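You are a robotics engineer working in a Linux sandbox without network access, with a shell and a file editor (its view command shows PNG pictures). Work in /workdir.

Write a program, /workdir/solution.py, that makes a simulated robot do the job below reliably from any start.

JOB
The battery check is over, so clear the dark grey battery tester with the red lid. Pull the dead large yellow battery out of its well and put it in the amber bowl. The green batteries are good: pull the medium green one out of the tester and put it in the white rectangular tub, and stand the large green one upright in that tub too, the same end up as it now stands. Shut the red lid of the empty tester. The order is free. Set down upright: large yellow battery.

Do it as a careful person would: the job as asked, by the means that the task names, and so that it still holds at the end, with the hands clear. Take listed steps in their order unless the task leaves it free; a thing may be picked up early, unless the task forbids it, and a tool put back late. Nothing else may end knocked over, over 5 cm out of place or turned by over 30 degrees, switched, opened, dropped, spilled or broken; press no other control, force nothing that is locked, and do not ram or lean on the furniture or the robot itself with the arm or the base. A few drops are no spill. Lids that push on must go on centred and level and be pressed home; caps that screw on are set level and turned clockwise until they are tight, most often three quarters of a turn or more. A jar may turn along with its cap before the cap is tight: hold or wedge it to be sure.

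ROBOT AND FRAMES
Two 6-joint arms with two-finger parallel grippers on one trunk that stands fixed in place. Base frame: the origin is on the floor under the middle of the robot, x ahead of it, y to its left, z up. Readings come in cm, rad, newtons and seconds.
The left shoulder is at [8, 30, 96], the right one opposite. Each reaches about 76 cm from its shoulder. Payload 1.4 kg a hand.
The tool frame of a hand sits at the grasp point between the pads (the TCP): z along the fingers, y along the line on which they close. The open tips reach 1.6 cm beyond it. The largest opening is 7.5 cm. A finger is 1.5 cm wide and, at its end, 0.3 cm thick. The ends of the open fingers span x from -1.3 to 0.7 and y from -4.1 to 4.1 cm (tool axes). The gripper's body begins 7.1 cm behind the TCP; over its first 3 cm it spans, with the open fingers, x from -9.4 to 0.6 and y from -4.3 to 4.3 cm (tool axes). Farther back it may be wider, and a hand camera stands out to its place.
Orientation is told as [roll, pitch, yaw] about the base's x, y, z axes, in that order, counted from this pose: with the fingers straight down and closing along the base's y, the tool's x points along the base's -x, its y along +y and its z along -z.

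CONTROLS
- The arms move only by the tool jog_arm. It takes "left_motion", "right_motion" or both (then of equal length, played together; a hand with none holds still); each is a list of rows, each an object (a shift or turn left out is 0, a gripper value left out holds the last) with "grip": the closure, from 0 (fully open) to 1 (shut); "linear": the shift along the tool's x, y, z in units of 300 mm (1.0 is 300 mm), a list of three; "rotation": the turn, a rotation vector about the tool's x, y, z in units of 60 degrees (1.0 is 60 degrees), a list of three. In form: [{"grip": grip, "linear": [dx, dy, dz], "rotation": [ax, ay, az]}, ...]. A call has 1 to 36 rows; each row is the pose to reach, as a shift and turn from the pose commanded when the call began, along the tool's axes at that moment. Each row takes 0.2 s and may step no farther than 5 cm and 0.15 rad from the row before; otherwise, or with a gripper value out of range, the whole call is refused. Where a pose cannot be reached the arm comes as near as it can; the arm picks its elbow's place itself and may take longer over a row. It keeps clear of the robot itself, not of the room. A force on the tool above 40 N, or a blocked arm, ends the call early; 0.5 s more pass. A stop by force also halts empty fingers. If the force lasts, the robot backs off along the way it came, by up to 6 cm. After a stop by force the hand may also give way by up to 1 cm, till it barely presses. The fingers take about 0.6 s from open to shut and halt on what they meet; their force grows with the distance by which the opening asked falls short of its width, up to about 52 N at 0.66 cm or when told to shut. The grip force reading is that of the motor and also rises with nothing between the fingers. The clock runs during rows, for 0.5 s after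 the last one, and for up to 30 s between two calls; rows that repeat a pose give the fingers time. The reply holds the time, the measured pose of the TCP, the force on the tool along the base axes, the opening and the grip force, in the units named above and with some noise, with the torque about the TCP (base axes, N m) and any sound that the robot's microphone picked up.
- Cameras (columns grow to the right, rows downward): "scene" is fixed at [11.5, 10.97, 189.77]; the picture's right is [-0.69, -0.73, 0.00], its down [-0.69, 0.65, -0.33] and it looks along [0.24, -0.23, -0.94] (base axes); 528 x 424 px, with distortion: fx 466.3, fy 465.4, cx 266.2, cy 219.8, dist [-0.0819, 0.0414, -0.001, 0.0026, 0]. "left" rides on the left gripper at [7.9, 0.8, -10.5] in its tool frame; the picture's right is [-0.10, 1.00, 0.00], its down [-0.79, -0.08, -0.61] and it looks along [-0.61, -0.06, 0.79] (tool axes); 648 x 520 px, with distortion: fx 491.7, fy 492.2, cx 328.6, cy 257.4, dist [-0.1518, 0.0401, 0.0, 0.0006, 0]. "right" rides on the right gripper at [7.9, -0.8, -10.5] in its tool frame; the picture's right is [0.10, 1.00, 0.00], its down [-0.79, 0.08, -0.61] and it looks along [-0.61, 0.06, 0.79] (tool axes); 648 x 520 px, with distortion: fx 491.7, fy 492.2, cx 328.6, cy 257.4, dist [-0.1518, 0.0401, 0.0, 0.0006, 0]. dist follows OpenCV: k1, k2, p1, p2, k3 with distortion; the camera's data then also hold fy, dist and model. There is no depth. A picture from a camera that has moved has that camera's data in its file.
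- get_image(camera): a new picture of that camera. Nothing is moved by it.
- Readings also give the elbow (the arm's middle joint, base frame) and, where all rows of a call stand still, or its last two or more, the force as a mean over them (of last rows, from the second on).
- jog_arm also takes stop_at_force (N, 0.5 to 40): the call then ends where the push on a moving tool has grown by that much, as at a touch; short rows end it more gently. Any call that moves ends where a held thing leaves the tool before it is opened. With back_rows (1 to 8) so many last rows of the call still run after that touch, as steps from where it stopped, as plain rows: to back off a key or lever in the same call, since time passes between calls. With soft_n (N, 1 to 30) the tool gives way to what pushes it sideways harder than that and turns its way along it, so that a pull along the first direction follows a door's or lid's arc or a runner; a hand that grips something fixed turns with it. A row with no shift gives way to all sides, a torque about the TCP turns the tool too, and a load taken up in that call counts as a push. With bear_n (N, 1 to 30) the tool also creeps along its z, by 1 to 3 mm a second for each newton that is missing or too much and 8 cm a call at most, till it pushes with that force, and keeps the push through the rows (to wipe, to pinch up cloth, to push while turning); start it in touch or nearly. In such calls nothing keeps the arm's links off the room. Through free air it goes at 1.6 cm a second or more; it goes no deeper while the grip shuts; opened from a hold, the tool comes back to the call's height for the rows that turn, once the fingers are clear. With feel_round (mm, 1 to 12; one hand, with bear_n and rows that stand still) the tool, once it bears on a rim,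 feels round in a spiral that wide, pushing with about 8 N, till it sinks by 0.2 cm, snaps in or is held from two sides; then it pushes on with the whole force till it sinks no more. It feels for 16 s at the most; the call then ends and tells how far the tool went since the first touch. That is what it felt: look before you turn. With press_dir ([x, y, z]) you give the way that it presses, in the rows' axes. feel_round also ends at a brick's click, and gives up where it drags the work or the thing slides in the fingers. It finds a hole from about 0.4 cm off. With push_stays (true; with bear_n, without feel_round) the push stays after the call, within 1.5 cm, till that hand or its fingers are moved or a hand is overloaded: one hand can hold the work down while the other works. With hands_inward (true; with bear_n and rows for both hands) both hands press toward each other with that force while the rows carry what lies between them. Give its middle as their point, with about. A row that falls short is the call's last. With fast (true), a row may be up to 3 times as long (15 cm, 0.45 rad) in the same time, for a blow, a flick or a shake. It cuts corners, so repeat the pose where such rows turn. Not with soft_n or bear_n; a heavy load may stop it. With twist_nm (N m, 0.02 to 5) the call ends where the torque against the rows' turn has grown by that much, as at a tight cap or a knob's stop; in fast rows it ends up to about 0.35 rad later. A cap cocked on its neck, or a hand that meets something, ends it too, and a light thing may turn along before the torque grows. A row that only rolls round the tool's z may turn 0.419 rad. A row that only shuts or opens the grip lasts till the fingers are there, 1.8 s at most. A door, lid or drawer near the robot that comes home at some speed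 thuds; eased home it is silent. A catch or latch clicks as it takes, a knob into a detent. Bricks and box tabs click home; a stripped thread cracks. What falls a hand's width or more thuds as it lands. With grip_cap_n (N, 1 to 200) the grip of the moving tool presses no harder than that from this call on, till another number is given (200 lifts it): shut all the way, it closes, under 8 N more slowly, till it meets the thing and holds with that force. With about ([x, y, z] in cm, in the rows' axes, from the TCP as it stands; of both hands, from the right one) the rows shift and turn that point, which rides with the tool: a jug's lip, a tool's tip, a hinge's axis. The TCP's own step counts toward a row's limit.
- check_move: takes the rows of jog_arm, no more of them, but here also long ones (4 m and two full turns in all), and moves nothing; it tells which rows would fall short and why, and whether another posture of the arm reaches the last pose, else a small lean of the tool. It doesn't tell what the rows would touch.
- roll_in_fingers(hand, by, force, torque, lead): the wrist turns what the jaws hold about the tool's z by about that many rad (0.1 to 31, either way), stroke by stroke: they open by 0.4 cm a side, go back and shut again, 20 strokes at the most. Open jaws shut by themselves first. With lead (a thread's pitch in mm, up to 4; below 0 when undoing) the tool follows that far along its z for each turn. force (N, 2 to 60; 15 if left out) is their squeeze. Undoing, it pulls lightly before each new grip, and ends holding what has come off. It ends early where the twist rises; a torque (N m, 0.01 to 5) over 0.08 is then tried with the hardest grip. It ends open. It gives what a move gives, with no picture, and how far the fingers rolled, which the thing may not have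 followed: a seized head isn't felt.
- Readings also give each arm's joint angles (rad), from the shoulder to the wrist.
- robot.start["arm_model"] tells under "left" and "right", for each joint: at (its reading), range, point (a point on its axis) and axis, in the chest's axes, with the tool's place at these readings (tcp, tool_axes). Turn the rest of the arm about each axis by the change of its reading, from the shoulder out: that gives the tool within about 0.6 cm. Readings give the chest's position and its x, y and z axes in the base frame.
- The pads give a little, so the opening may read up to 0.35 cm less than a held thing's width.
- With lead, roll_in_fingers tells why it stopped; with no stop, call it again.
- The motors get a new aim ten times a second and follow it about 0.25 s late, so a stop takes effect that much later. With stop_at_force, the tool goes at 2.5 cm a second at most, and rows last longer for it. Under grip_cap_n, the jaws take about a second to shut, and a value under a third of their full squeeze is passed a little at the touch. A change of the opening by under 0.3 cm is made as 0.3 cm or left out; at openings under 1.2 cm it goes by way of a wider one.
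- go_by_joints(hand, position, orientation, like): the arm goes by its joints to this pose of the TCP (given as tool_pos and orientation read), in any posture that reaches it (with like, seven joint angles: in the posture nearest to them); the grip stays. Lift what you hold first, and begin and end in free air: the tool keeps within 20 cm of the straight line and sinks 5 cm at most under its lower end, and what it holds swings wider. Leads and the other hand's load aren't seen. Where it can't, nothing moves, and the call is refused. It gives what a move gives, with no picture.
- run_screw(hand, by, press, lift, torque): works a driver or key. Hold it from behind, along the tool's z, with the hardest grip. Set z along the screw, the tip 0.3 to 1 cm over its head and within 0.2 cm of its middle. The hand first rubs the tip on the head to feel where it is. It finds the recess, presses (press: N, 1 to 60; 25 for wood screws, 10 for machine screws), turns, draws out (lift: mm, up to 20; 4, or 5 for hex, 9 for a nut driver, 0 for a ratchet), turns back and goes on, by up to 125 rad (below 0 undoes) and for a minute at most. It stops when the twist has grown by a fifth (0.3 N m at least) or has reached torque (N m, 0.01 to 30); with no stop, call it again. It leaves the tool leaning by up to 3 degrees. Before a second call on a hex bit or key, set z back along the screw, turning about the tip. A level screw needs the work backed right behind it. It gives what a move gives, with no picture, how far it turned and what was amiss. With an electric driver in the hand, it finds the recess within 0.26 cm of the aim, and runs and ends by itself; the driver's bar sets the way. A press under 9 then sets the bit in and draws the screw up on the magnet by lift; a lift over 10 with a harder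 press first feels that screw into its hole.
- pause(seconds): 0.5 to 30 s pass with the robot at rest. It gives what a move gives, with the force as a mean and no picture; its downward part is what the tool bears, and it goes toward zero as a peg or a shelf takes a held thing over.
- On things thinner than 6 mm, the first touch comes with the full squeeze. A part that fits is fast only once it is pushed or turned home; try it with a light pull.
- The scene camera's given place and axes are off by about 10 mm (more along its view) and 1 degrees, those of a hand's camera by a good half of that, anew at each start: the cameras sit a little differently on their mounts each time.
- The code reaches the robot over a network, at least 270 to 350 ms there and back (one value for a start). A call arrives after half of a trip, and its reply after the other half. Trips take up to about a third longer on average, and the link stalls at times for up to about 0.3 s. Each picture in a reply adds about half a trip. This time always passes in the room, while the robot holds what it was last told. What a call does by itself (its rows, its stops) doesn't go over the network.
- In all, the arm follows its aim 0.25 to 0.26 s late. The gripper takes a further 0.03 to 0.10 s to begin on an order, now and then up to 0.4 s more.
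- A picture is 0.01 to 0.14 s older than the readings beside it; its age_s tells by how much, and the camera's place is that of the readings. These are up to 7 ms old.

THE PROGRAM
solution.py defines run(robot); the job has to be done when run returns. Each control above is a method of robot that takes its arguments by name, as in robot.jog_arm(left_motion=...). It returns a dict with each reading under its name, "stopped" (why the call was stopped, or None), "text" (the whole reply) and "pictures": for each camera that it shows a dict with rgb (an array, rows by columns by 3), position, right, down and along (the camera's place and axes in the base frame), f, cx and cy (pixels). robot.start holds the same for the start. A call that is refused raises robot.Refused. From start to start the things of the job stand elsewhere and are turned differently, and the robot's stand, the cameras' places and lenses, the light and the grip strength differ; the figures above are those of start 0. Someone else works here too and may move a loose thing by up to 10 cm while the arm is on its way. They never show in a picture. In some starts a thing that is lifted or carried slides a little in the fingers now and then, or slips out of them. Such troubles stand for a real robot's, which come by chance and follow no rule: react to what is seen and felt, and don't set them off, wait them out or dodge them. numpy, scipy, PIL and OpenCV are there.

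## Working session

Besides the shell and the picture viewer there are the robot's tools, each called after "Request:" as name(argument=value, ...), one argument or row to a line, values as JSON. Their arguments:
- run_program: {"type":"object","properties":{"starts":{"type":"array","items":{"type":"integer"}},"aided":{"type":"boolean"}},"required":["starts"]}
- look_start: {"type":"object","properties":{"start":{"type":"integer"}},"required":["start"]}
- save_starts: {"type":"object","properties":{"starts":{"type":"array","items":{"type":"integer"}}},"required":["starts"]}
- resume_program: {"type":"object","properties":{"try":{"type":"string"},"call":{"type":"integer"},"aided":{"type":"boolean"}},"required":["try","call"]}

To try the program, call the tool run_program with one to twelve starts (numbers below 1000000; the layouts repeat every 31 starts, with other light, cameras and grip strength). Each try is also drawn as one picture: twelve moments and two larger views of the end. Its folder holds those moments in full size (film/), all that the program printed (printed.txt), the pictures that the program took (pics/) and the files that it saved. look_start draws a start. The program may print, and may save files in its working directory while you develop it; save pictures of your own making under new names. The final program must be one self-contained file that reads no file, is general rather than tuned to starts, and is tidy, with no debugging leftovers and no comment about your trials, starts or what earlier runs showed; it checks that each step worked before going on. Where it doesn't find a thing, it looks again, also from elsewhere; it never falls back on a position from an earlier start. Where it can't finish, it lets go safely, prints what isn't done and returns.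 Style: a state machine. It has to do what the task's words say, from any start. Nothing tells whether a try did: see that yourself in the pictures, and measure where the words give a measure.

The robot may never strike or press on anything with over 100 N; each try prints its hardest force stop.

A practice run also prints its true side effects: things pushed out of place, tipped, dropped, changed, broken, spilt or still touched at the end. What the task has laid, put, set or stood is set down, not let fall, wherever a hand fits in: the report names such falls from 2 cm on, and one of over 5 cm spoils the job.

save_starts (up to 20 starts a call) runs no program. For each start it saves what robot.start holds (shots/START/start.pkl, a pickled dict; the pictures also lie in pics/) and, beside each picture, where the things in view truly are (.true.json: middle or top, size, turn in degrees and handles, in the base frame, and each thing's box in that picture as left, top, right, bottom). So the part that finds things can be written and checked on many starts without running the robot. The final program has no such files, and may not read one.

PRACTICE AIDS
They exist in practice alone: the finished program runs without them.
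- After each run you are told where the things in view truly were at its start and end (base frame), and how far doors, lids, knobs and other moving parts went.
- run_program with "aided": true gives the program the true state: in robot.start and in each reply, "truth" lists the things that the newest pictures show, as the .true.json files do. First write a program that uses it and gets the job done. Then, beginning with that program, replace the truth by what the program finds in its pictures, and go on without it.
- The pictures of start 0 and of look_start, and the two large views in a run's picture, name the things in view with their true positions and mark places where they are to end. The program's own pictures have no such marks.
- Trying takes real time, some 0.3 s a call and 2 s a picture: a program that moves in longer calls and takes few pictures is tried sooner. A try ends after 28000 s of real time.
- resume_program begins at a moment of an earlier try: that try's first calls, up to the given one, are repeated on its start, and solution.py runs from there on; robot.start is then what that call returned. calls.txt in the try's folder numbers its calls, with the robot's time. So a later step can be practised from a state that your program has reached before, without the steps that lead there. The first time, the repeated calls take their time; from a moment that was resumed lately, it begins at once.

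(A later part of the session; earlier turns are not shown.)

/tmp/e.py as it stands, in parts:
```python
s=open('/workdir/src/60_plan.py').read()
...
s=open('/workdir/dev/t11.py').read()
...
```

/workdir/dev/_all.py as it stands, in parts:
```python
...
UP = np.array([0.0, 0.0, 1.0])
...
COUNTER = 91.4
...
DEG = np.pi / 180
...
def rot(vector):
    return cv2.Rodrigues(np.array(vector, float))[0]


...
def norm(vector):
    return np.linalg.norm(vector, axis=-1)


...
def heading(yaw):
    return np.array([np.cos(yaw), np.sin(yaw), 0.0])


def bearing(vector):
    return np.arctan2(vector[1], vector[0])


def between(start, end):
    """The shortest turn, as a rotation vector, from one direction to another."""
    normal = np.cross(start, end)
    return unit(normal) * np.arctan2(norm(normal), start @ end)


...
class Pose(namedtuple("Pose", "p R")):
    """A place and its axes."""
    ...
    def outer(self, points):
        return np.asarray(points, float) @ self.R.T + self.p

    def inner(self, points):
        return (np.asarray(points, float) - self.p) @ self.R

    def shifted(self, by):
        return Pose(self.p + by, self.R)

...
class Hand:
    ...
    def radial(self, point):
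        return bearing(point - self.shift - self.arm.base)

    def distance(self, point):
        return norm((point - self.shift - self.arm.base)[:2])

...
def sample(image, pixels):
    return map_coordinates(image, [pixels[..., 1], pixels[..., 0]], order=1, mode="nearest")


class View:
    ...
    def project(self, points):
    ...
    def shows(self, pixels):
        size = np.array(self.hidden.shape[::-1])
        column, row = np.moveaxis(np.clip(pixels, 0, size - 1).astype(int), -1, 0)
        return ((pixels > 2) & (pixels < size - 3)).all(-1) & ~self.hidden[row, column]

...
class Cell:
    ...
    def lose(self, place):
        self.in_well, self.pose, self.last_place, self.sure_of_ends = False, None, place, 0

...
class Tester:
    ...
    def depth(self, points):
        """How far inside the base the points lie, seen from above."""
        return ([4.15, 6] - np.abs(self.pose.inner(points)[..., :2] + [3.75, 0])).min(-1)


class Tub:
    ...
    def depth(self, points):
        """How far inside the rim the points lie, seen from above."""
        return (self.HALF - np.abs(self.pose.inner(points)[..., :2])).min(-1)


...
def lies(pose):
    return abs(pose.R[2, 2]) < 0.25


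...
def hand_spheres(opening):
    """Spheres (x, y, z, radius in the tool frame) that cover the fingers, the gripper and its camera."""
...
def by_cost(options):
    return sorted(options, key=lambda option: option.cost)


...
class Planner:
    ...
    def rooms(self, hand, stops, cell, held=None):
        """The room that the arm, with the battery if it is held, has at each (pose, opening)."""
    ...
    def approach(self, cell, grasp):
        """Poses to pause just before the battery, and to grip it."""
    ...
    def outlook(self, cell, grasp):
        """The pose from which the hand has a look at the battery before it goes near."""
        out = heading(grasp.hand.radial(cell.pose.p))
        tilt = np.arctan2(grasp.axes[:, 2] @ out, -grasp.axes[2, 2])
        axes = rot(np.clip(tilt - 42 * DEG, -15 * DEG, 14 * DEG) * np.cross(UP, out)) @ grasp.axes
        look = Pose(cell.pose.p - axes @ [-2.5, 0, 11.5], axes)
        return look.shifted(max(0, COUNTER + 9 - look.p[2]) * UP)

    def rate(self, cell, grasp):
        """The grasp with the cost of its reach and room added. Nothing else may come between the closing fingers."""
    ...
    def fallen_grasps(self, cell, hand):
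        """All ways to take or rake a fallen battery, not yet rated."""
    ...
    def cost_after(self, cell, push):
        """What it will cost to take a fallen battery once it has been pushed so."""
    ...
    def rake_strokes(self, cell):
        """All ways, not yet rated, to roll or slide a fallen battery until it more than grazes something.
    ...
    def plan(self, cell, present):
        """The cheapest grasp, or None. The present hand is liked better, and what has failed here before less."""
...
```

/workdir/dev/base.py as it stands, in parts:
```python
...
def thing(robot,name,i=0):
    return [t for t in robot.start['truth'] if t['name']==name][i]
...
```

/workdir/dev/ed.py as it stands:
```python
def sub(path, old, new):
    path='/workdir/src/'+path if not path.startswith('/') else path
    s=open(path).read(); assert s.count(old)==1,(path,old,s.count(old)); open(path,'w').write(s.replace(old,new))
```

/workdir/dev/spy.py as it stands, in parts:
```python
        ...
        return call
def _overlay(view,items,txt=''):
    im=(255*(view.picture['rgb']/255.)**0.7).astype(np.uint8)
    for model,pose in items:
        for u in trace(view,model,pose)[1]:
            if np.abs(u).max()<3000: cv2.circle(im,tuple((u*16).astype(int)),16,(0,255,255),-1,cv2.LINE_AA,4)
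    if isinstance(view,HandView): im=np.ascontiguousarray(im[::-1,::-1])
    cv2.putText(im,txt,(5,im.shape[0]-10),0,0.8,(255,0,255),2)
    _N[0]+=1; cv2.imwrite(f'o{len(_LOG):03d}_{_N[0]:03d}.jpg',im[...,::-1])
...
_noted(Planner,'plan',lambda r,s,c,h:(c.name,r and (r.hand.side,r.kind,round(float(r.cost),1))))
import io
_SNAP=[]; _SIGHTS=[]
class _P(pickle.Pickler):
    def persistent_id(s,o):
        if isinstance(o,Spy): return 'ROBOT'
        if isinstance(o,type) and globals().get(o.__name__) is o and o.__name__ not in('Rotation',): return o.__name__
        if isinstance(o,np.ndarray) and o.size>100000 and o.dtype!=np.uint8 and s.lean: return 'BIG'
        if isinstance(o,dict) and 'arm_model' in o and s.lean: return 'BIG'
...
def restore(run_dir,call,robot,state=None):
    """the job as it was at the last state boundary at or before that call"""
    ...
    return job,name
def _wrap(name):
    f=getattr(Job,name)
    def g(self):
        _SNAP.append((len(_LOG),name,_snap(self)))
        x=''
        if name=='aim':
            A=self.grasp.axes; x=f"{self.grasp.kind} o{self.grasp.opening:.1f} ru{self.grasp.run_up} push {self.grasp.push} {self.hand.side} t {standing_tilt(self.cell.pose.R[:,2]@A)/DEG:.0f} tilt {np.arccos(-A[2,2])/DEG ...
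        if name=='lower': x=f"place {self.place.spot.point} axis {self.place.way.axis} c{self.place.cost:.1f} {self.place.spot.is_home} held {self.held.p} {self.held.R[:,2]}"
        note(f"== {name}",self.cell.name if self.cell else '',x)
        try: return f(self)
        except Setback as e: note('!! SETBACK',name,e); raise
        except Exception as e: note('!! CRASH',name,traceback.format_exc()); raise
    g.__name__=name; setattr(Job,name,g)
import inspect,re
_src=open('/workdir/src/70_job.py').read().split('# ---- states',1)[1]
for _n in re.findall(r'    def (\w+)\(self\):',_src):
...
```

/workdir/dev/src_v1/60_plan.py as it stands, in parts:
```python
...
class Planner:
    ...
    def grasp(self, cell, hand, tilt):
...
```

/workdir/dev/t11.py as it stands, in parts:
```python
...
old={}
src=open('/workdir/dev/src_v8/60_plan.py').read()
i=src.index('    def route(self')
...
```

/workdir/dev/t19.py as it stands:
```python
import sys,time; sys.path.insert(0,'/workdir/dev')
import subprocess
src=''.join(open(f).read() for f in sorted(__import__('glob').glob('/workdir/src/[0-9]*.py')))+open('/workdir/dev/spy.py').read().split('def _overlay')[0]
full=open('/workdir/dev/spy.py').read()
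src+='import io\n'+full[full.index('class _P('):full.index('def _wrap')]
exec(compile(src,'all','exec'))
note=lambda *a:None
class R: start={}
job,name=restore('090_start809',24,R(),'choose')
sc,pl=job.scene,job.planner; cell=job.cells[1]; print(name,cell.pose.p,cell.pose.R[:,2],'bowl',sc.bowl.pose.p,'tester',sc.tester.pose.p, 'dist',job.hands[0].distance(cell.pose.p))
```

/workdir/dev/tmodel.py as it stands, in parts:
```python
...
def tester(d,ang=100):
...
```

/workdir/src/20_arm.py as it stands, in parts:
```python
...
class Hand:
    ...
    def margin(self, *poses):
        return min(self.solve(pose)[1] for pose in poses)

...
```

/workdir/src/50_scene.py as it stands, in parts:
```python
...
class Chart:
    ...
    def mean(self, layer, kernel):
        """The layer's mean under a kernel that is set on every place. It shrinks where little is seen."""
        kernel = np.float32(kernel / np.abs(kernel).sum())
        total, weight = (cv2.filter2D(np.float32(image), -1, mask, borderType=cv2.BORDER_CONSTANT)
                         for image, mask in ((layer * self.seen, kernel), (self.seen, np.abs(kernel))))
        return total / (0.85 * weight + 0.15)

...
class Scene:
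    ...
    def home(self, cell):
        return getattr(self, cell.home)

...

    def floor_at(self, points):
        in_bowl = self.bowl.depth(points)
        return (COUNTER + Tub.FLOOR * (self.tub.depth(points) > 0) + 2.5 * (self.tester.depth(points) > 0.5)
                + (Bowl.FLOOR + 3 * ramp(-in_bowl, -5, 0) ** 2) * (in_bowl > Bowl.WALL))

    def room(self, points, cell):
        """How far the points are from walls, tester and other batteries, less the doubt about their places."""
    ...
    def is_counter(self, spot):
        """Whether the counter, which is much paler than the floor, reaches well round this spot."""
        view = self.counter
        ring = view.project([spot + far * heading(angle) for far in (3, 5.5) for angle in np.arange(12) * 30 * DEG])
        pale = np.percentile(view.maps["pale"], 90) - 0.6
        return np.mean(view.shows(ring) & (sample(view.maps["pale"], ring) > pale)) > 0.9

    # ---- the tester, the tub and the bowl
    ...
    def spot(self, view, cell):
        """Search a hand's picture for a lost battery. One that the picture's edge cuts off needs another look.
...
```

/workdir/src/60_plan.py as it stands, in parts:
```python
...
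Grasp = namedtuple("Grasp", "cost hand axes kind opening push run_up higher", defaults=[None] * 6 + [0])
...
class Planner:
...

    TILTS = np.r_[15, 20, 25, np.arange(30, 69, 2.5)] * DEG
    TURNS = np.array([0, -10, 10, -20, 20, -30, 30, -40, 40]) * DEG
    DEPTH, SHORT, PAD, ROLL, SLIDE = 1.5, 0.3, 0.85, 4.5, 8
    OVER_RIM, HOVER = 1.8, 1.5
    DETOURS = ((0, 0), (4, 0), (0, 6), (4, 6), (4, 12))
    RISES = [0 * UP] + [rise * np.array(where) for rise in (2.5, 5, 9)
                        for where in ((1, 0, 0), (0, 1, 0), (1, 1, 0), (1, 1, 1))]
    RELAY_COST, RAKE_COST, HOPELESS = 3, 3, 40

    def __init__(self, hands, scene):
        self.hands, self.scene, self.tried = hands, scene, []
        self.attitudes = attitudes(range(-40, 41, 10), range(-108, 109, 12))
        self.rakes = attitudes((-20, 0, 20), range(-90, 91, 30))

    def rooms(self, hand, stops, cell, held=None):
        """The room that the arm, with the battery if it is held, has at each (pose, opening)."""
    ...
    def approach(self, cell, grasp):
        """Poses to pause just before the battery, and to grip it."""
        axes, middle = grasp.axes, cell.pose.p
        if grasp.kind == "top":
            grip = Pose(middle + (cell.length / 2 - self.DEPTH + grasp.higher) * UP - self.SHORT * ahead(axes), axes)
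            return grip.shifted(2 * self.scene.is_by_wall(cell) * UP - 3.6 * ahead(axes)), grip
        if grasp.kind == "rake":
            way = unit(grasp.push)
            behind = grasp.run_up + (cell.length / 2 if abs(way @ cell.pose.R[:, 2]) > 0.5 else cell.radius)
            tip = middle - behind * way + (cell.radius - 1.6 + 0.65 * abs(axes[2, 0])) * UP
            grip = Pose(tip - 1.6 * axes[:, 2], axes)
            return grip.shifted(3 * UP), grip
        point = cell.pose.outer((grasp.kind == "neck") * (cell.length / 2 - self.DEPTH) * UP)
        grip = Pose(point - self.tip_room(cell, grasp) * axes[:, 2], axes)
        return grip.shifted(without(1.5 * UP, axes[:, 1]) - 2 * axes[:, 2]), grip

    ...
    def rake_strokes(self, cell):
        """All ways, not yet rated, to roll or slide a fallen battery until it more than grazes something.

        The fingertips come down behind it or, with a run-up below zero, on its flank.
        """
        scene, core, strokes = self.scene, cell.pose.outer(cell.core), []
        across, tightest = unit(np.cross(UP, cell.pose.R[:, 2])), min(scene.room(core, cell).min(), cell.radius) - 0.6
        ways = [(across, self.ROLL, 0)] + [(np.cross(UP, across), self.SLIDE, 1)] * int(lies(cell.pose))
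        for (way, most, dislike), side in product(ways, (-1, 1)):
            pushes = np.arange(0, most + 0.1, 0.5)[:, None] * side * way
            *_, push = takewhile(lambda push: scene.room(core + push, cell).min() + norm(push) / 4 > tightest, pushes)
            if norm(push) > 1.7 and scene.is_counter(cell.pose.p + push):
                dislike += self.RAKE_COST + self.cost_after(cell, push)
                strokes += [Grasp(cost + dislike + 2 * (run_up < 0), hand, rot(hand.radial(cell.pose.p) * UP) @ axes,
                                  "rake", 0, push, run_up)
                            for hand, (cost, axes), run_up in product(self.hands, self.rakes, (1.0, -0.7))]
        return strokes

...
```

```bash
cd /workdir && cat >> dev/t19.py <<'E'
def breakdown(g):
    before,grip=pl.approach(cell,g)
    stops=[(pl.outlook(cell,g),g.opening),(before,g.opening)]
    if g.kind=='rake': stops+=[(grip.shifted(s*g.push),0) for s in ((g.run_up<0)/4,0.5,1)]
    else: stops+=[(grip,g.opening)]
    A=g.axes
    worst=[]
    for pose,o in stops:
        sp=hand_spheres(o); r=sc.room(pose.outer(sp[:,:3]),cell)-sp[:,3]; worst.append((int(r.argmin()),round(float(r.min()),1)))
    return f"{g.kind} push {g.push} ru {g.run_up} tilt {np.arccos(-A[2,2])/DEG:.0f} yaw {bearing(A[:,2])/DEG:.0f} slope {np.arcsin(A[2,1])/DEG:.0f} margin {g.hand.margin(*[p for p,_ in stops]):.1f} rooms {pl.rooms(g.hand,stops,cell)} worst {worst}"
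for P in (cell.pose, Pose(np.array([67.5,28.0,93.02]),cell.pose.R)):
    cell.pose=P; print('POSE',P.p)
    t=time.time(); G=[pl.rate(cell,g) for h in job.hands for g in pl.fallen_grasps(cell,h)]
    for g in by_cost(G)[:3]: print(round(g.cost,1),breakdown(g))
    S=pl.rake_strokes(cell); print(len(S),{tuple(np.round(s.push,1)) for s in S})
    for push in {tuple(np.round(s.push,3)) for s in S}:
        print('push',np.array(push),'after',pl.cost_after(cell,np.array(push)))
        G=[(pl.rate(cell,g),g.cost) for g in S if tuple(np.round(g.push,3))==push]
        for g,c in sorted(G,key=lambda x:x[0].cost)[:3]: print('  ',round(g.cost,1),round(c,1),breakdown(g))
    print(time.time()-t)
E
python3 dev/t19.py; sed -n 1,58p src/20_arm.py
```

```text
choose [66.55 28.29 93.17] [-0.96  0.27 -0.  ] bowl [59.   35.25 91.4 ] tester [68.69 13.76 91.4 ] dist 63.59871943024204
POSE [66.55 28.29 93.17]
91.1 side push None ru None tilt 61 yaw 11 slope 5 margin 6.4 rooms [ 2.59 -0.92 -2.11] worst [(8, 2.6), (0, -0.9), (0, -2.1)]
91.3 side push None ru None tilt 55 yaw -0 slope -10 margin 4.9 rooms [ 2.79 -0.56 -2.12] worst [(0, 2.8), (0, -0.6), (0, -2.1)]
91.3 side push None ru None tilt 56 yaw 12 slope 6 margin 4.4 rooms [ 2.5  -1.01 -2.11] worst [(8, 2.5), (0, -1.0), (0, -2.1)]
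2352 {(np.float64(7.7), np.float64(-2.2), np.float64(0.0)), (np.float64(1.2), np.float64(4.3), np.float64(-0.0))}
push [ 7.71 -2.15  0.  ] after 19.672648605269224
   46.7 24.7 rake push [ 7.71 -2.15  0.  ] ru 1.0 tilt 53 yaw 25 slope -34 margin 1.7 rooms [ 3.32 -0.34 -1.25 -1.64 -0.28] worst [(0, 3.3), (0, -0.3), (9, -1.2), (1, -1.6), (4, -0.3)]
   48.7 24.6 rake push [ 7.71 -2.15  0.  ] ru 1.0 tilt 57 yaw 24 slope -14 margin 1.8 rooms [ 2.78 -0.21 -1.26 -1.81 -0.17] worst [(0, 2.8), (8, -0.2), (9, -1.3), (1, -1.8), (4, -0.2)]
   49.2 24.8 rake push [ 7.71 -2.15  0.  ] ru 1.0 tilt 57 yaw 24 slope -38 margin 3.7 rooms [ 3.32 -0.36 -1.22 -1.87 -0.74] worst [(0, 3.3), (0, -0.4), (3, -1.2), (3, -1.9), (4, -0.7)]
push [ 1.21  4.33 -0.  ] after 19.82387191649482
   49.0 23.4 rake push [ 1.21  4.33 -0.  ] ru 1.0 tilt 45 yaw -0 slope 38 margin 2.5 rooms [ 3.61  0.61 -0.79 -1.97 -1.94] worst [(8, 3.6), (8, 0.6), (11, -0.8), (9, -2.0), (9, -1.9)]
   49.1 23.2 rake push [ 1.21  4.33 -0.  ] ru 1.0 tilt 45 yaw -0 slope -21 margin 1.2 rooms [ 2.28  0.75 -0.85 -1.94 -1.8 ] worst [(0, 2.3), (0, 0.7), (3, -0.9), (1, -1.9), (1, -1.8)]
   49.2 23.6 rake push [ 1.21  4.33 -0.  ] ru 1.0 tilt 45 yaw -0 slope -45 margin 4.6 rooms [ 3.69  0.62 -1.79 -1.96 -1.97] worst [(0, 3.7), (2, 0.6), (2, -1.8), (10, -2.0), (1, -2.0)]
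1.722517967224121
POSE [67.5  28.   93.02]
77.3 side push None ru None tilt 53 yaw -26 slope 6 margin 2.2 rooms [ 2.86 -1.5  -1.62] worst [(8, 2.9), (16, -1.5), (3, -1.6)]
81.1 side push None ru None tilt 57 yaw -24 slope 9 margin 2.5 rooms [ 2.87 -1.72 -1.82] worst [(8, 2.9), (16, -1.7), (12, -1.8)]
82.8 side push None ru None tilt 53 yaw -26 slope 6 margin 2.2 rooms [ 3.08 -1.5  -1.79] worst [(8, 3.1), (16, -1.5), (11, -1.8)]
2352 {(np.float64(7.7), np.float64(-2.2), np.float64(0.0)), (np.float64(1.2), np.float64(4.3), np.float64(-0.0))}
push [ 7.71 -2.15  0.  ] after 20.153807658095594
   48.3 25.1 rake push [ 7.71 -2.15  0.  ] ru 1.0 tilt 62 yaw 22 slope 10 margin 1.7 rooms [ 2.51 -0.45 -1.73 -1.44 -1.34] worst [(8, 2.5), (8, -0.4), (9, -1.7), (3, -1.4), (15, -1.1)]
   48.3 24.8 rake push [ 7.71 -2.15  0.  ] ru 1.0 tilt 55 yaw -1 slope -24 margin 1.6 rooms [ 2.28 -0.51 -1.45 -1.75 -0.68] worst [(0, 2.3), (0, -0.5), (8, -1.5), (1, -1.8), (4, -0.7)]
   49.2 25.2 rake push [ 7.71 -2.15  0.  ] ru 1.0 tilt 62 yaw 22 slope -17 margin 2.9 rooms [ 2.95 -0.47 -1.77 -1.83 -1.09] worst [(0, 2.9), (0, -0.5), (9, -1.8), (3, -1.8), (4, -0.2)]
push [ 1.21  4.33 -0.  ] after 19.649214325915914
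   46.2 23.5 rake push [ 1.21  4.33 -0.  ] ru 1.0 tilt 48 yaw 27 slope -29 margin 1.6 rooms [ 3.54  1.64 -0.01 -1.36 -1.69] worst [(0, 3.5), (0, 1.6), (2, -0.0), (3, -1.4), (1, -1.7)]
   47.0 23.6 rake push [ 1.21  4.33 -0.  ] ru 1.0 tilt 53 yaw 25 slope -34 margin 3.7 rooms [ 3.54  1.6  -0.2  -1.68 -1.78] worst [(0, 3.5), (1, 1.6), (4, -0.2), (3, -1.7), (1, -1.8)]
   48.2 23.5 rake push [ 1.21  4.33 -0.  ] ru 1.0 tilt 53 yaw 25 slope -11 margin 1.8 rooms [ 2.91  1.55 -0.1  -1.2  -1.87] worst [(0, 2.9), (0, 1.6), (3, -0.1), (3, -1.2), (1, -1.9)]
1.5997438430786133
# ---------------------------------------------------------------- arms

class Arm:
    """Kinematics of one arm, built from the robot's own arm model."""

    def __init__(self, model, chest):
        real = norm(np.array(model["axis"])) > 0.5
        self.at = np.array(model["at"])[real]
        self.range = np.array(model["range"])[real]
        self.points = np.array(model["point"])[real] + chest
        self.axes = unit(np.array(model["axis"])[real])
        self.tool = Pose(np.array(model["tcp"]) + chest, rot(rotvec(np.array(model["tool_axes"]).T)))
        base, shoulder, elbow, forearm, hand, roll = self.points
        wrist = hand + self.axes[4] * ((roll - hand) @ self.axes[4])
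        self.base, self.wrist = base, self.tool.inner(wrist)
        self.shoulder = norm((shoulder - base)[:2]), shoulder[2]
        self.links = norm(np.diff([shoulder, elbow, forearm, wrist], axis=0))
        self.zero = self.angles(self.tool)[0]
        self.signs = np.array([np.sign(wrap(self.angles(self.forward(self.at + step))[0] - self.zero) @ step)
                               for step in 0.01 * np.eye(6)])

    def angles(self, pose):
        upper, fore, last = self.links
        wrist = pose.outer(self.wrist)
        swing = bearing(wrist - self.base)
        out, fingers = heading(swing), pose.R[:, 2]
        pitch = np.arctan2(fingers[2], fingers @ out)
        side = np.arcsin(np.clip(fingers[1] * out[0] - fingers[0] * out[1], -1, 1))
        far = (wrist - self.base) @ out - self.shoulder[0] - last * np.cos(pitch)
        high = wrist[2] - self.shoulder[1] - last * np.sin(pitch)
        span = np.hypot(far, high)
        bend = np.arccos(np.clip((span ** 2 - upper ** 2 - fore ** 2) / (2 * upper * fore), -1, 1))
        lift = np.arctan2(high, far) + np.arctan2(fore * np.sin(bend), upper + fore * np.cos(bend))
        across = np.cos(pitch) * UP - np.sin(pitch) * out
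        roll = np.arctan2(across @ pose.R[:, 1], -across @ pose.R[:, 0])
        return np.array([swing, lift, bend, pitch - lift + bend, side, roll]), upper + fore - span

    def inverse(self, pose):
        """Joint angles for a pose, and the reach that is left over."""
        angles, spare = self.angles(pose)
        return self.at + self.signs * wrap(angles - self.zero), spare

    def forearm(self, pose):
        """Points from the elbow to the wrist."""
        swing, lift, bend = self.angles(pose)[0][:3]
        elbow = np.r_[self.base[:2], self.shoulder[1]] + self.shoulder[0] * heading(swing)
        elbow += self.links[0] * (np.cos(lift) * heading(swing) + np.sin(lift) * UP)
        joint = elbow + self.links[1] * (np.cos(lift - bend) * heading(swing) + np.sin(lift - bend) * UP)
        return np.vstack([np.linspace(elbow, joint, 7), pose.outer(self.wrist)])

    def chain(self, joints):
        """How each link has moved from where the model has it."""
        links = [ORIGIN]
        for point, axis, turn in zip(self.points, self.axes, joints - self.at):
            links.append(links[-1] @ ORIGIN.turned(axis * turn, point))
        return links[1:]

    def forward(self, joints):
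```

```bash
cd /workdir && cat > dev/env.py <<'E'
import sys,time,glob; sys.path.insert(0,'/workdir/dev')
_d=__import__('os').environ.get('SRC','/workdir/src')
src=''.join(open(f).read() for f in sorted(glob.glob(_d+'/[0-9]*.py')))+open('/workdir/dev/spy.py').read().split('def _overlay')[0]
full=open('/workdir/dev/spy.py').read()
src+='import io\n'+full[full.index('class _P('):full.index('def _wrap')]
exec(compile(src,'all','exec'))
note=lambda *a:None
class R: start={}
E
cat > dev/t20.py <<'E'
exec(open('/workdir/dev/env.py').read())
job,name=restore('090_start809',24,R(),'choose')
sc,pl=job.scene,job.planner; cell=job.cells[1]
print('is_counter',sc.is_counter(cell.pose.p+[-1.2,-4.3,0]))
for x in range(80,36,-2): print(x,''.join('T' if sc.tester.depth(p:=np.array([x,y,COUNTER]))>0 else 'B' if sc.bowl.depth(p)>0 else 'U' if sc.tub.depth(p)>0 else '.' if sc.is_counter(p) else '#' for y in range(56,-34,-1)))
E
python3 dev/t20.py
```

```text
is_counter False
80 ...................................................................................###.###
78 .......................................#.#..........................................######
76 ...................................##########......................................#.#####
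74 ....................................#############...................................######
72 ..................................#################.................................######
70 ....................#.......#....##################................................#.#####
68 .................BBBBBBBB##..#..#####TTTTTTTTTTTT###........#.#........................###
66 ..............BBBBBBBBBBBBBB#########TTTTTTTTTTTT####...............UUUUUUUUUUU...........
64 ...........#.BBBBBBBBBBBBBBBBB#######TTTTTTTTTTTT#####......UUUUUUUUUUUUUUUUUUUU..........
62 .........#..BBBBBBBBBBBBBBBBBBB######TTTTTTTTTTTT###........UUUUUUUUUUUUUUUUUUUU..........
60 ..........##BBBBBBBBBBBBBBBBBBB##.################..........UUUUUUUUUUUUUUUUUUUUU........#
58 ............BBBBBBBBBBBBBBBBBBB.#.##.#.####..#.#.............UUUUUUUUUUUUUUUUUUUU......###
56 .........#..BBBBBBBBBBBBBBBBBBB#.........#...................UUUUUUUUUUUUUUUUUUUU..#.#####
54 ............#BBBBBBBBBBBBBBBBB..#............................UUUUUUUUUUUUUUUUUUUU..#######
52 ............#.BBBBBBBBBBBBBB.###..............................UUUUUUUU.........#.#########
50 ..............#.#BBBBBBBB...#..................................................###########
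48 .............#..########.....#..###............##.#####...#.#..##....##..#.###############
46 ..................####.##############################################..###################
44 .............##.##########################################################################
42 ......####.###############################################################################
40 ......#.......#..#########################################################################
38 ........#....#....####.##.#..########.####################################################
```

```bash
cd /workdir && rm -rf /tmp/old && mkdir /tmp/old && cp src/* /tmp/old/ && python3 - <<'E'
import sys; sys.path.insert(0,'/workdir/dev')
from ed import sub
sub('50_scene.py','''        """Whether the counter, which is much paler than the floor, reaches well round this spot."""
        view = self.counter
        ring = view.project([spot + far * heading(angle) for far in (3, 5.5) for angle in np.arange(12) * 30 * DEG])
        pale = np.percentile(view.maps["pale"], 90) - 0.6
        return np.mean(view.shows(ring) & (sample(view.maps["pale"], ring) > pale)) > 0.9
''','''        """Whether the counter, which is much paler than the floor, or a thing on it reaches well round this spot."""
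        view, things = self.counter, (self.tester, self.tub, self.bowl)
        ring = np.array([spot + far * heading(angle) for far in (3, 5.5) for angle in np.arange(12) * 30 * DEG])
        rays = ring + np.array([0, 0.04, 0.08])[:, None, None] * (view.camera.p - ring)
        covered, pixels = np.max([thing.depth(rays) for thing in things], (0, 1)) > -1, view.project(ring)
        pale = sample(view.maps["pale"], pixels) > np.percentile(view.maps["pale"], 90) - 0.6
        return np.mean(covered | view.shows(pixels) & pale) > 0.9
''')
E
python3 dev/t20.py; cat > dev/cover.py <<'E'
exec(open('/workdir/dev/env.py').read())
from multiprocessing import Pool
RUNS=['081_start249','081_start250','081_start253','081_start255','081_start264','083_start809','083_start1015','081_start268']
def sample_pose(job,cell,rng):
    sc=job.scene; home=sc.home(cell)
    for _ in range(2000):
        src=sc.tester.pose.outer([-3,0,0]); p=src+(home.pose.p-src)*rng.uniform(0,0.8)+np.r_[rng.normal(0,6,2),0]
        p[2]=COUNTER+cell.radius; a=heading(rng.uniform(0,2*np.pi))
        P=Pose(p,rot(between(UP,a))); core=P.outer(np.linspace(-UP,UP,7)*cell.length/2)
        gap=min(-sc.tester.depth(core).max()-cell.radius*0.8,-sc.tub.depth(core).max()-cell.radius*0.8,-sc.bowl.depth(core).max()+1.2)
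        x=sc.tester.pose.inner(p)[0]
        if 0<gap<1.2 and -21<x<2: return P
def one(k):
    rng=np.random.default_rng(k); run=RUNS[k%len(RUNS)]
    job,_=restore(run,45,R(),'choose'); sc,pl=job.scene,job.planner
    cell=job.cells[(1,1,2)[k//len(RUNS)%3]]; job.cells[0].pose=None
    cell.lose(None); cell.times_taken=1; cell.pose=P=sample_pose(job,cell,rng); trail=[]
    for _ in range(4):
        g=pl.plan(cell,job.hands[0])
        if not g: trail.append('NONE'); break
        trail.append(f'{g.kind}{g.cost:.0f}')
        if g.kind!='rake': break
        cell.pose=cell.pose.shifted(g.push)
    return k,run,cell.name[:8],sc.tester.pose.inner(P.p)[:2].round(0),round(bearing(P.R[:,2])/DEG),round(min(h.distance(P.p) for h in job.hands)),trail
if __name__=='__main__':
    ks=range(int(sys.argv[1])) if len(sys.argv)==2 else list(map(int,sys.argv[1:]))
    t=time.time(); res=Pool(2).map(one,ks,1); bad=[r for r in res if r[-1][-1]=='NONE' or r[-1][-1].startswith('rake')]
    for r in bad: print(*r)
    print('bad',len(bad),'of',len(res),'raked',sum(r[-1][0].startswith('rake') for r in res),'ids',*[r[0] for r in bad],f'{time.time()-t:.0f}s')
E
export OMP_NUM_THREADS=1 OPENBLAS_NUM_THREADS=1; timeout 250 python3 dev/cover.py 72
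```

```text
is_counter True
80 ...................................................................................###.###
78 ....................................................................................######
76 .........................................##........................................#.#####
74 ....................................................................................######
72 ....................................................................................######
70 .....................................................................................#####
68 .................BBBBBBBB............TTTTTTTTTTTT......................................###
66 ..............BBBBBBBBBBBBBB.........TTTTTTTTTTTT...................UUUUUUUUUUU...........
64 .............BBBBBBBBBBBBBBBBB.......TTTTTTTTTTTT...........UUUUUUUUUUUUUUUUUUUU..........
62 ............BBBBBBBBBBBBBBBBBBB......TTTTTTTTTTTT...........UUUUUUUUUUUUUUUUUUUU..........
60 ............BBBBBBBBBBBBBBBBBBB.............................UUUUUUUUUUUUUUUUUUUUU........#
58 ............BBBBBBBBBBBBBBBBBBB..............................UUUUUUUUUUUUUUUUUUUU......###
56 ............BBBBBBBBBBBBBBBBBBB..............................UUUUUUUUUUUUUUUUUUUU....#####
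54 .............BBBBBBBBBBBBBBBBB...............................UUUUUUUUUUUUUUUUUUUU..#######
52 ..............BBBBBBBBBBBBBB..................................UUUUUUUU...........#########
50 .................BBBBBBBB......................................................###########
48 ................................###............##.#####...#.#..##....##....###############
46 ..................####..##..#########################################..###################
44 .............##.##########################################################################
42 ......####.###############################################################################
40 ......#.......#..#########################################################################
38 ........#....#....####.##.#..########.####################################################
29 083_start809 large ye [-2. 16.] -101 64 ['NONE']
37 083_start809 large ye [-1. 10.] 111 66 ['rake24', 'rake27', 'rake24', 'rake27']
45 083_start809 medium g [ -3. -16.] -100 69 ['rake36', 'NONE']
64 081_start249 medium g [ -1. -23.] -135 68 ['NONE']
69 083_start809 medium g [ -3. -15.] 103 69 ['rake28', 'rake35', 'rake28', 'rake35']
bad 5 of 72 raked 27 ids 29 37 45 64 69 74s
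```

```bash
cd /workdir && export OMP_NUM_THREADS=1 OPENBLAS_NUM_THREADS=1; SRC=/tmp/old timeout 250 python3 dev/cover.py 72; timeout 300 python3 dev/cover.py $(seq 72 215); python3 dev/t19.py | grep -v "^[0-9]"
```

```text
15 081_start268 large ye [-6. 10.] -40 59 ['NONE']
29 083_start809 large ye [-2. 16.] -101 64 ['NONE']
37 083_start809 large ye [-1. 10.] 111 66 ['rake24', 'rake27', 'rake24', 'rake27']
38 083_start1015 large ye [-2.  9.] 14 50 ['rake39', 'rake31', 'rake26', 'rake31']
45 083_start809 medium g [ -3. -16.] -100 69 ['rake36', 'NONE']
64 081_start249 medium g [ -1. -23.] -135 68 ['NONE']
69 083_start809 medium g [ -3. -15.] 103 69 ['rake28', 'rake35', 'rake28', 'rake35']
bad 7 of 72 raked 25 ids 15 29 37 38 45 64 69 49s
103 081_start268 large ye [2. 1.] -94 68 ['NONE']
105 081_start250 large ye [-0. 25.] -178 68 ['NONE']
109 083_start809 large ye [1. 9.] 119 67 ['rake25', 'rake34', 'rake25', 'rake34']
149 083_start809 large ye [-1. 16.] 90 65 ['NONE']
153 081_start250 large ye [2. 9.] -50 70 ['rake26', 'rake27', 'rake28', 'rake27']
213 083_start809 medium g [ 1. -9.] 65 72 ['rake39', 'NONE']
bad 6 of 144 raked 69 ids 103 105 109 149 153 213 145s
choose [66.55 28.29 93.17] [-0.96  0.27 -0.  ] bowl [59.   35.25 91.4 ] tester [68.69 13.76 91.4 ] dist 63.59871943024204
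POSE [66.55 28.29 93.17]
push [ 7.71 -2.15  0.  ] after 19.672648605269224
   46.7 24.7 rake push [ 7.71 -2.15  0.  ] ru 1.0 tilt 53 yaw 25 slope -34 margin 1.7 rooms [ 3.32 -0.34 -1.25 -1.64 -0.28] worst [(0, 3.3), (0, -0.3), (9, -1.2), (1, -1.6), (4, -0.3)]
   48.7 24.6 rake push [ 7.71 -2.15  0.  ] ru 1.0 tilt 57 yaw 24 slope -14 margin 1.8 rooms [ 2.78 -0.21 -1.26 -1.81 -0.17] worst [(0, 2.8), (8, -0.2), (9, -1.3), (1, -1.8), (4, -0.2)]
   49.2 24.8 rake push [ 7.71 -2.15  0.  ] ru 1.0 tilt 57 yaw 24 slope -38 margin 3.7 rooms [ 3.32 -0.36 -1.22 -1.87 -0.74] worst [(0, 3.3), (0, -0.4), (3, -1.2), (3, -1.9), (4, -0.7)]
push [-7.71  2.15 -0.  ] after 15.962458619603368
   42.6 20.9 rake push [-7.71  2.15 -0.  ] ru 1.0 tilt 53 yaw 25 slope -34 margin 0.5 rooms [ 3.32  1.75 -0.23 -1.56 -1.3 ] worst [(0, 3.3), (14, 1.8), (4, -0.2), (1, -1.6), (9, -1.3)]
   44.6 21.1 rake push [-7.71  2.15 -0.  ] ru 1.0 tilt 62 yaw 23 slope -17 margin 2.7 rooms [ 2.83  1.23 -0.94 -1.79 -1.28] worst [(0, 2.8), (16, 1.2), (4, -0.6), (1, -1.8), (9, -1.3)]
   44.6 20.9 rake push [-7.71  2.15 -0.  ] ru 1.0 tilt 57 yaw 24 slope -14 margin 0.7 rooms [ 2.78  1.35 -0.13 -1.73 -1.31] worst [(0, 2.8), (14, 1.4), (4, -0.1), (1, -1.7), (9, -1.3)]
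push [ 1.21  4.33 -0.  ] after 19.82387191649482
   49.0 23.4 rake push [ 1.21  4.33 -0.  ] ru 1.0 tilt 45 yaw -0 slope 38 margin 2.5 rooms [ 3.61  0.61 -0.79 -1.97 -1.94] worst [(8, 3.6), (8, 0.6), (11, -0.8), (9, -2.0), (9, -1.9)]
   49.1 23.2 rake push [ 1.21  4.33 -0.  ] ru 1.0 tilt 45 yaw -0 slope -21 margin 1.2 rooms [ 2.28  0.75 -0.85 -1.94 -1.8 ] worst [(0, 2.3), (0, 0.7), (3, -0.9), (1, -1.9), (1, -1.8)]
   49.2 23.6 rake push [ 1.21  4.33 -0.  ] ru 1.0 tilt 45 yaw -0 slope -45 margin 4.6 rooms [ 3.69  0.62 -1.79 -1.96 -1.97] worst [(0, 3.7), (2, 0.6), (2, -1.8), (10, -2.0), (1, -2.0)]
push [-1.21 -4.33  0.  ] after 18.075935111450686
   43.0 23.9 rake push [-1.21 -4.33  0.  ] ru -0.7 tilt 48 yaw 27 slope -29 margin 1.9 rooms [ 3.32 -0.4  -1.39 -1.22 -0.05] worst [(0, 3.3), (0, -0.4), (1, -1.4), (2, -1.2), (2, -0.0)]
   43.5 24.1 rake push [-1.21 -4.33  0.  ] ru -0.7 tilt 53 yaw 25 slope 51 margin 2.0 rooms [ 2.92 -0.62 -1.43 -0.7   0.49] worst [(8, 2.9), (8, -0.6), (1, -1.4), (1, -0.7), (13, 0.5)]
   44.4 24.1 rake push [-1.21 -4.33  0.  ] ru -0.7 tilt 53 yaw 25 slope -34 margin 4.1 rooms [ 3.32 -0.42 -1.53 -1.53 -0.14] worst [(0, 3.3), (0, -0.4), (3, -1.5), (3, -1.5), (2, -0.1)]
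POSE [67.5  28.   93.02]
push [ 7.71 -2.15  0.  ] after 20.153807658095594
   48.3 25.1 rake push [ 7.71 -2.15  0.  ] ru 1.0 tilt 62 yaw 22 slope 10 margin 1.7 rooms [ 2.51 -0.45 -1.73 -1.44 -1.34] worst [(8, 2.5), (8, -0.4), (9, -1.7), (3, -1.4), (15, -1.1)]
   48.3 24.8 rake push [ 7.71 -2.15  0.  ] ru 1.0 tilt 55 yaw -1 slope -24 margin 1.6 rooms [ 2.28 -0.51 -1.45 -1.75 -0.68] worst [(0, 2.3), (0, -0.5), (8, -1.5), (1, -1.8), (4, -0.7)]
   49.2 25.2 rake push [ 7.71 -2.15  0.  ] ru 1.0 tilt 62 yaw 22 slope -17 margin 2.9 rooms [ 2.95 -0.47 -1.77 -1.83 -1.09] worst [(0, 2.9), (0, -0.5), (9, -1.8), (3, -1.8), (4, -0.2)]
push [ 1.21  4.33 -0.  ] after 19.649214325915914
   46.2 23.5 rake push [ 1.21  4.33 -0.  ] ru 1.0 tilt 48 yaw 27 slope -29 margin 1.6 rooms [ 3.54  1.64 -0.01 -1.36 -1.69] worst [(0, 3.5), (0, 1.6), (2, -0.0), (3, -1.4), (1, -1.7)]
   47.0 23.6 rake push [ 1.21  4.33 -0.  ] ru 1.0 tilt 53 yaw 25 slope -34 margin 3.7 rooms [ 3.54  1.6  -0.2  -1.68 -1.78] worst [(0, 3.5), (1, 1.6), (4, -0.2), (3, -1.7), (1, -1.8)]
   48.2 23.5 rake push [ 1.21  4.33 -0.  ] ru 1.0 tilt 53 yaw 25 slope -11 margin 1.8 rooms [ 2.91  1.55 -0.1  -1.2  -1.87] worst [(0, 2.9), (0, 1.6), (3, -0.1), (3, -1.2), (1, -1.9)]
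push [-1.21 -4.33  0.  ] after 17.89145124070754
   34.9 23.9 rake push [-1.21 -4.33  0.  ] ru -0.7 tilt 53 yaw 25 slope 51 margin 1.2 rooms [ 2.76 -0.32 -0.7  -0.05  0.1 ] worst [(8, 2.8), (8, -0.3), (3, -0.7), (3, -0.1), (13, 0.1)]
   37.6 24.0 rake push [-1.21 -4.33  0.  ] ru -0.7 tilt 57 yaw 23 slope 54 margin 3.0 rooms [ 2.76 -0.32 -0.97 -0.66 -0.51] worst [(8, 2.8), (8, -0.3), (3, -1.0), (16, -0.7), (16, -0.5)]
   38.9 23.9 rake push [-1.21 -4.33  0.  ] ru -0.7 tilt 48 yaw 27 slope 45 margin 1.0 rooms [ 3.76 -0.25 -1.02 -0.18 -0.25] worst [(8, 3.8), (8, -0.2), (11, -1.0), (11, -0.2), (13, -0.3)]
```

```bash
cd /workdir && python3 - <<'E'
import sys; sys.path.insert(0,'/workdir/dev')
from ed import sub
sub('60_plan.py','''            tip = middle - behind * way + (cell.radius - 1.6 + 0.65 * abs(axes[2, 0])) * UP
''','''            tip = cell.pose.outer(grasp.higher * UP) - behind * way + (cell.radius - 1.6 + 0.65 * abs(axes[2, 0])) * UP
''')
sub('60_plan.py','''        The fingertips come down behind it or, with a run-up below zero, on its flank.
''','''        The fingertips come down behind it or, with a run-up below zero, on its flank. It can be rolled by an end too.
''')
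sub('60_plan.py','''        ways = [(across, self.ROLL, 0)] + [(np.cross(UP, across), self.SLIDE, 1)] * int(lies(cell.pose))
        for (way, most, dislike), side in product(ways, (-1, 1)):
''','''        ways = [(across, self.ROLL, 0, np.array([0, -0.3, 0.3]) * cell.length)]
        ways += [(np.cross(UP, across), self.SLIDE, 1, [0])] * int(lies(cell.pose))
        for (way, most, dislike, places), side in product(ways, (-1, 1)):
''')
sub('60_plan.py','''            if norm(push) > 1.7 and scene.is_counter(cell.pose.p + push):
                dislike += self.RAKE_COST + self.cost_after(cell, push)
                strokes += [Grasp(cost + dislike + 2 * (run_up < 0), hand, rot(hand.radial(cell.pose.p) * UP) @ axes,
                                  "rake", 0, push, run_up)
                            for hand, (cost, axes), run_up in product(self.hands, self.rakes, (1.0, -0.7))]
''','''            end = cell.pose.p + push
            if norm(push) > 1.7 and scene.is_counter(end) and not scene.wall_between(cell.pose.p, end):
                dislike += self.RAKE_COST + self.cost_after(cell, push)
                strokes += [Grasp(cost + dislike + 2 * (run_up < 0) + 2 * abs(place), hand,
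                                  rot(hand.radial(cell.pose.p) * UP) @ axes, "rake", 0, push, run_up, place)
                            for hand, (cost, axes), run_up, place in product(self.hands, self.rakes, (1, -0.7), places)]
''')
sub('60_plan.py','RELAY_COST, RAKE_COST, HOPELESS = 3, 3, 40','RELAY_COST, RAKE_COST, HOPELESS = 3, 3, 50')
sub('50_scene.py','''    def floor_at(self, points):
''','''    def wall_between(self, *points):
        return any(len(set(home.depth(np.array(points)) > home.WALL / 2)) > 1 for home in (self.tub, self.bowl))

    def floor_at(self, points):
''')
E
awk 'length>120' src/*; export OMP_NUM_THREADS=1 OPENBLAS_NUM_THREADS=1; sed -i 's/ru {g.run_up}/ru {g.run_up} hi {g.higher:.1f}/' dev/t19.py; python3 dev/t19.py | grep -v "^[0-9][0-9]"; python3 dev/cover.py 15 29 37 38 45 64 69 103 105 109 149 153 213
```

```text
choose [66.55 28.29 93.17] [-0.96  0.27 -0.  ] bowl [59.   35.25 91.4 ] tester [68.69 13.76 91.4 ] dist 63.59871943024204
POSE [66.55 28.29 93.17]
push [ 7.71 -2.15  0.  ] after 19.672648605269224
   46.7 24.7 rake push [ 7.71 -2.15  0.  ] ru 1 hi 0.0 tilt 53 yaw 25 slope -34 margin 1.7 rooms [ 3.32 -0.34 -1.25 -1.64 -0.28] worst [(0, 3.3), (0, -0.3), (9, -1.2), (1, -1.6), (4, -0.3)]
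   48.7 24.6 rake push [ 7.71 -2.15  0.  ] ru 1 hi 0.0 tilt 57 yaw 24 slope -14 margin 1.8 rooms [ 2.78 -0.21 -1.26 -1.81 -0.17] worst [(0, 2.8), (8, -0.2), (9, -1.3), (1, -1.8), (4, -0.2)]
   49.2 24.8 rake push [ 7.71 -2.15  0.  ] ru 1 hi 0.0 tilt 57 yaw 24 slope -38 margin 3.7 rooms [ 3.32 -0.36 -1.22 -1.87 -0.74] worst [(0, 3.3), (0, -0.4), (3, -1.2), (3, -1.9), (4, -0.7)]
push [ 1.21  4.33 -0.  ] after 19.82387191649482
   43.4 27.3 rake push [ 1.21  4.33 -0.  ] ru 1 hi -1.8 tilt 53 yaw 25 slope -11 margin 1.0 rooms [ 2.78  2.21  0.44 -0.91 -1.11] worst [(0, 2.8), (1, 2.2), (3, 0.4), (3, -0.9), (1, -1.1)]
   44.7 27.3 rake push [ 1.21  4.33 -0.  ] ru 1 hi -1.8 tilt 48 yaw 27 slope -29 margin 0.8 rooms [ 3.32  2.3   0.56 -0.93 -1.21] worst [(0, 3.3), (12, 2.3), (3, 0.6), (3, -0.9), (2, -1.2)]
   45.6 27.4 rake push [ 1.21  4.33 -0.  ] ru 1 hi -1.8 tilt 57 yaw 24 slope -14 margin 3.1 rooms [ 2.78  2.05  0.19 -1.23 -1.34] worst [(0, 2.8), (1, 2.1), (4, 0.2), (3, -1.2), (3, -1.3)]
push [-1.21 -4.33  0.  ] after 18.075935111450686
   36.0 27.9 rake push [-1.21 -4.33  0.  ] ru -0.7 hi -1.8 tilt 57 yaw 24 slope 54 margin 2.1 rooms [ 2.92  0.45 -0.5  -0.5  -0.44] worst [(8, 2.9), (9, 0.5), (16, -0.5), (16, -0.5), (16, -0.4)]
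   40.7 27.5 rake push [-1.21 -4.33  0.  ] ru -0.7 hi -1.8 tilt 57 yaw 24 slope 11 margin 1.5 rooms [ 2.41 -0.37 -0.89 -0.35  0.1 ] worst [(8, 2.4), (16, -0.4), (3, -0.9), (3, -0.4), (3, 1.2)]
   41.2 27.9 rake push [-1.21 -4.33  0.  ] ru -0.7 hi -1.8 tilt 53 yaw 25 slope 50 margin 1.9 rooms [ 3.92  0.49 -0.61 -0.42 -0.92] worst [(8, 3.9), (8, 0.5), (12, -0.6), (15, -0.4), (13, -0.9)]
3.7420480251312256
POSE [67.5  28.   93.02]
push [ 7.71 -2.15  0.  ] after 20.153807658095594
   48.3 25.1 rake push [ 7.71 -2.15  0.  ] ru 1 hi 0.0 tilt 62 yaw 22 slope 10 margin 1.7 rooms [ 2.51 -0.45 -1.73 -1.44 -1.34] worst [(8, 2.5), (8, -0.4), (9, -1.7), (3, -1.4), (15, -1.1)]
   48.3 24.8 rake push [ 7.71 -2.15  0.  ] ru 1 hi 0.0 tilt 55 yaw -1 slope -24 margin 1.6 rooms [ 2.28 -0.51 -1.45 -1.75 -0.68] worst [(0, 2.3), (0, -0.5), (8, -1.5), (1, -1.8), (4, -0.7)]
   49.2 25.2 rake push [ 7.71 -2.15  0.  ] ru 1 hi 0.0 tilt 62 yaw 22 slope -17 margin 2.9 rooms [ 2.95 -0.47 -1.77 -1.83 -1.09] worst [(0, 2.9), (0, -0.5), (9, -1.8), (3, -1.8), (4, -0.2)]
push [ 1.21  4.33 -0.  ] after 19.649214325915914
   42.8 27.4 rake push [ 1.21  4.33 -0.  ] ru 1 hi -1.8 tilt 57 yaw 23 slope 54 margin 1.3 rooms [ 2.76  0.48 -0.98 -0.62 -1.06] worst [(8, 2.8), (15, 0.5), (15, -1.0), (16, -0.6), (12, -1.1)]
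   46.2 23.5 rake push [ 1.21  4.33 -0.  ] ru 1 hi 0.0 tilt 48 yaw 27 slope -29 margin 1.6 rooms [ 3.54  1.64 -0.01 -1.36 -1.69] worst [(0, 3.5), (0, 1.6), (2, -0.0), (3, -1.4), (1, -1.7)]
   46.5 27.3 rake push [ 1.21  4.33 -0.  ] ru 1 hi -1.8 tilt 48 yaw 27 slope -45 margin 2.2 rooms [ 3.96  1.9  -0.19 -0.56 -1.42] worst [(0, 4.0), (2, 1.9), (5, -0.2), (4, -0.6), (3, -1.4)]
push [-1.21 -4.33  0.  ] after 17.89145124070754
   34.9 23.9 rake push [-1.21 -4.33  0.  ] ru -0.7 hi 0.0 tilt 53 yaw 25 slope 51 margin 1.2 rooms [ 2.76 -0.32 -0.7  -0.05  0.1 ] worst [(8, 2.8), (8, -0.3), (3, -0.7), (3, -0.1), (13, 0.1)]
   37.3 27.4 rake push [-1.21 -4.33  0.  ] ru -0.7 hi -1.8 tilt 57 yaw 23 slope 11 margin 0.7 rooms [ 2.46 -0.58 -0.42 -0.06 -0.06] worst [(8, 2.5), (16, -0.6), (3, -0.4), (15, -0.0), (15, 0.6)]
   37.6 24.0 rake push [-1.21 -4.33  0.  ] ru -0.7 hi 0.0 tilt 57 yaw 23 slope 54 margin 3.0 rooms [ 2.76 -0.32 -0.97 -0.66 -0.51] worst [(8, 2.8), (8, -0.3), (3, -1.0), (16, -0.7), (16, -0.5)]
3.5429606437683105
29 083_start809 large ye [-2. 16.] -101 64 ['rake45', 'rake43', 'rake44', 'rake47']
37 083_start809 large ye [-1. 10.] 111 66 ['rake24', 'rake27', 'rake24', 'rake27']
45 083_start809 medium g [ -3. -16.] -100 69 ['rake31', 'rake44', 'rake31', 'rake44']
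64 081_start249 medium g [ -1. -23.] -135 68 ['rake43', 'rake43', 'NONE']
69 083_start809 medium g [ -3. -15.] 103 69 ['rake28', 'rake35', 'rake28', 'rake35']
103 081_start268 large ye [2. 1.] -94 68 ['rake50', 'rake45', 'NONE']
109 083_start809 large ye [1. 9.] 119 67 ['rake25', 'rake34', 'rake25', 'rake34']
149 083_start809 large ye [-1. 16.] 90 65 ['rake46', 'rake47', 'NONE']
153 081_start250 large ye [2. 9.] -50 70 ['rake26', 'rake27', 'rake28', 'rake27']
bad 9 of 13 raked 13 ids 29 37 45 64 69 103 109 149 153 37s
```

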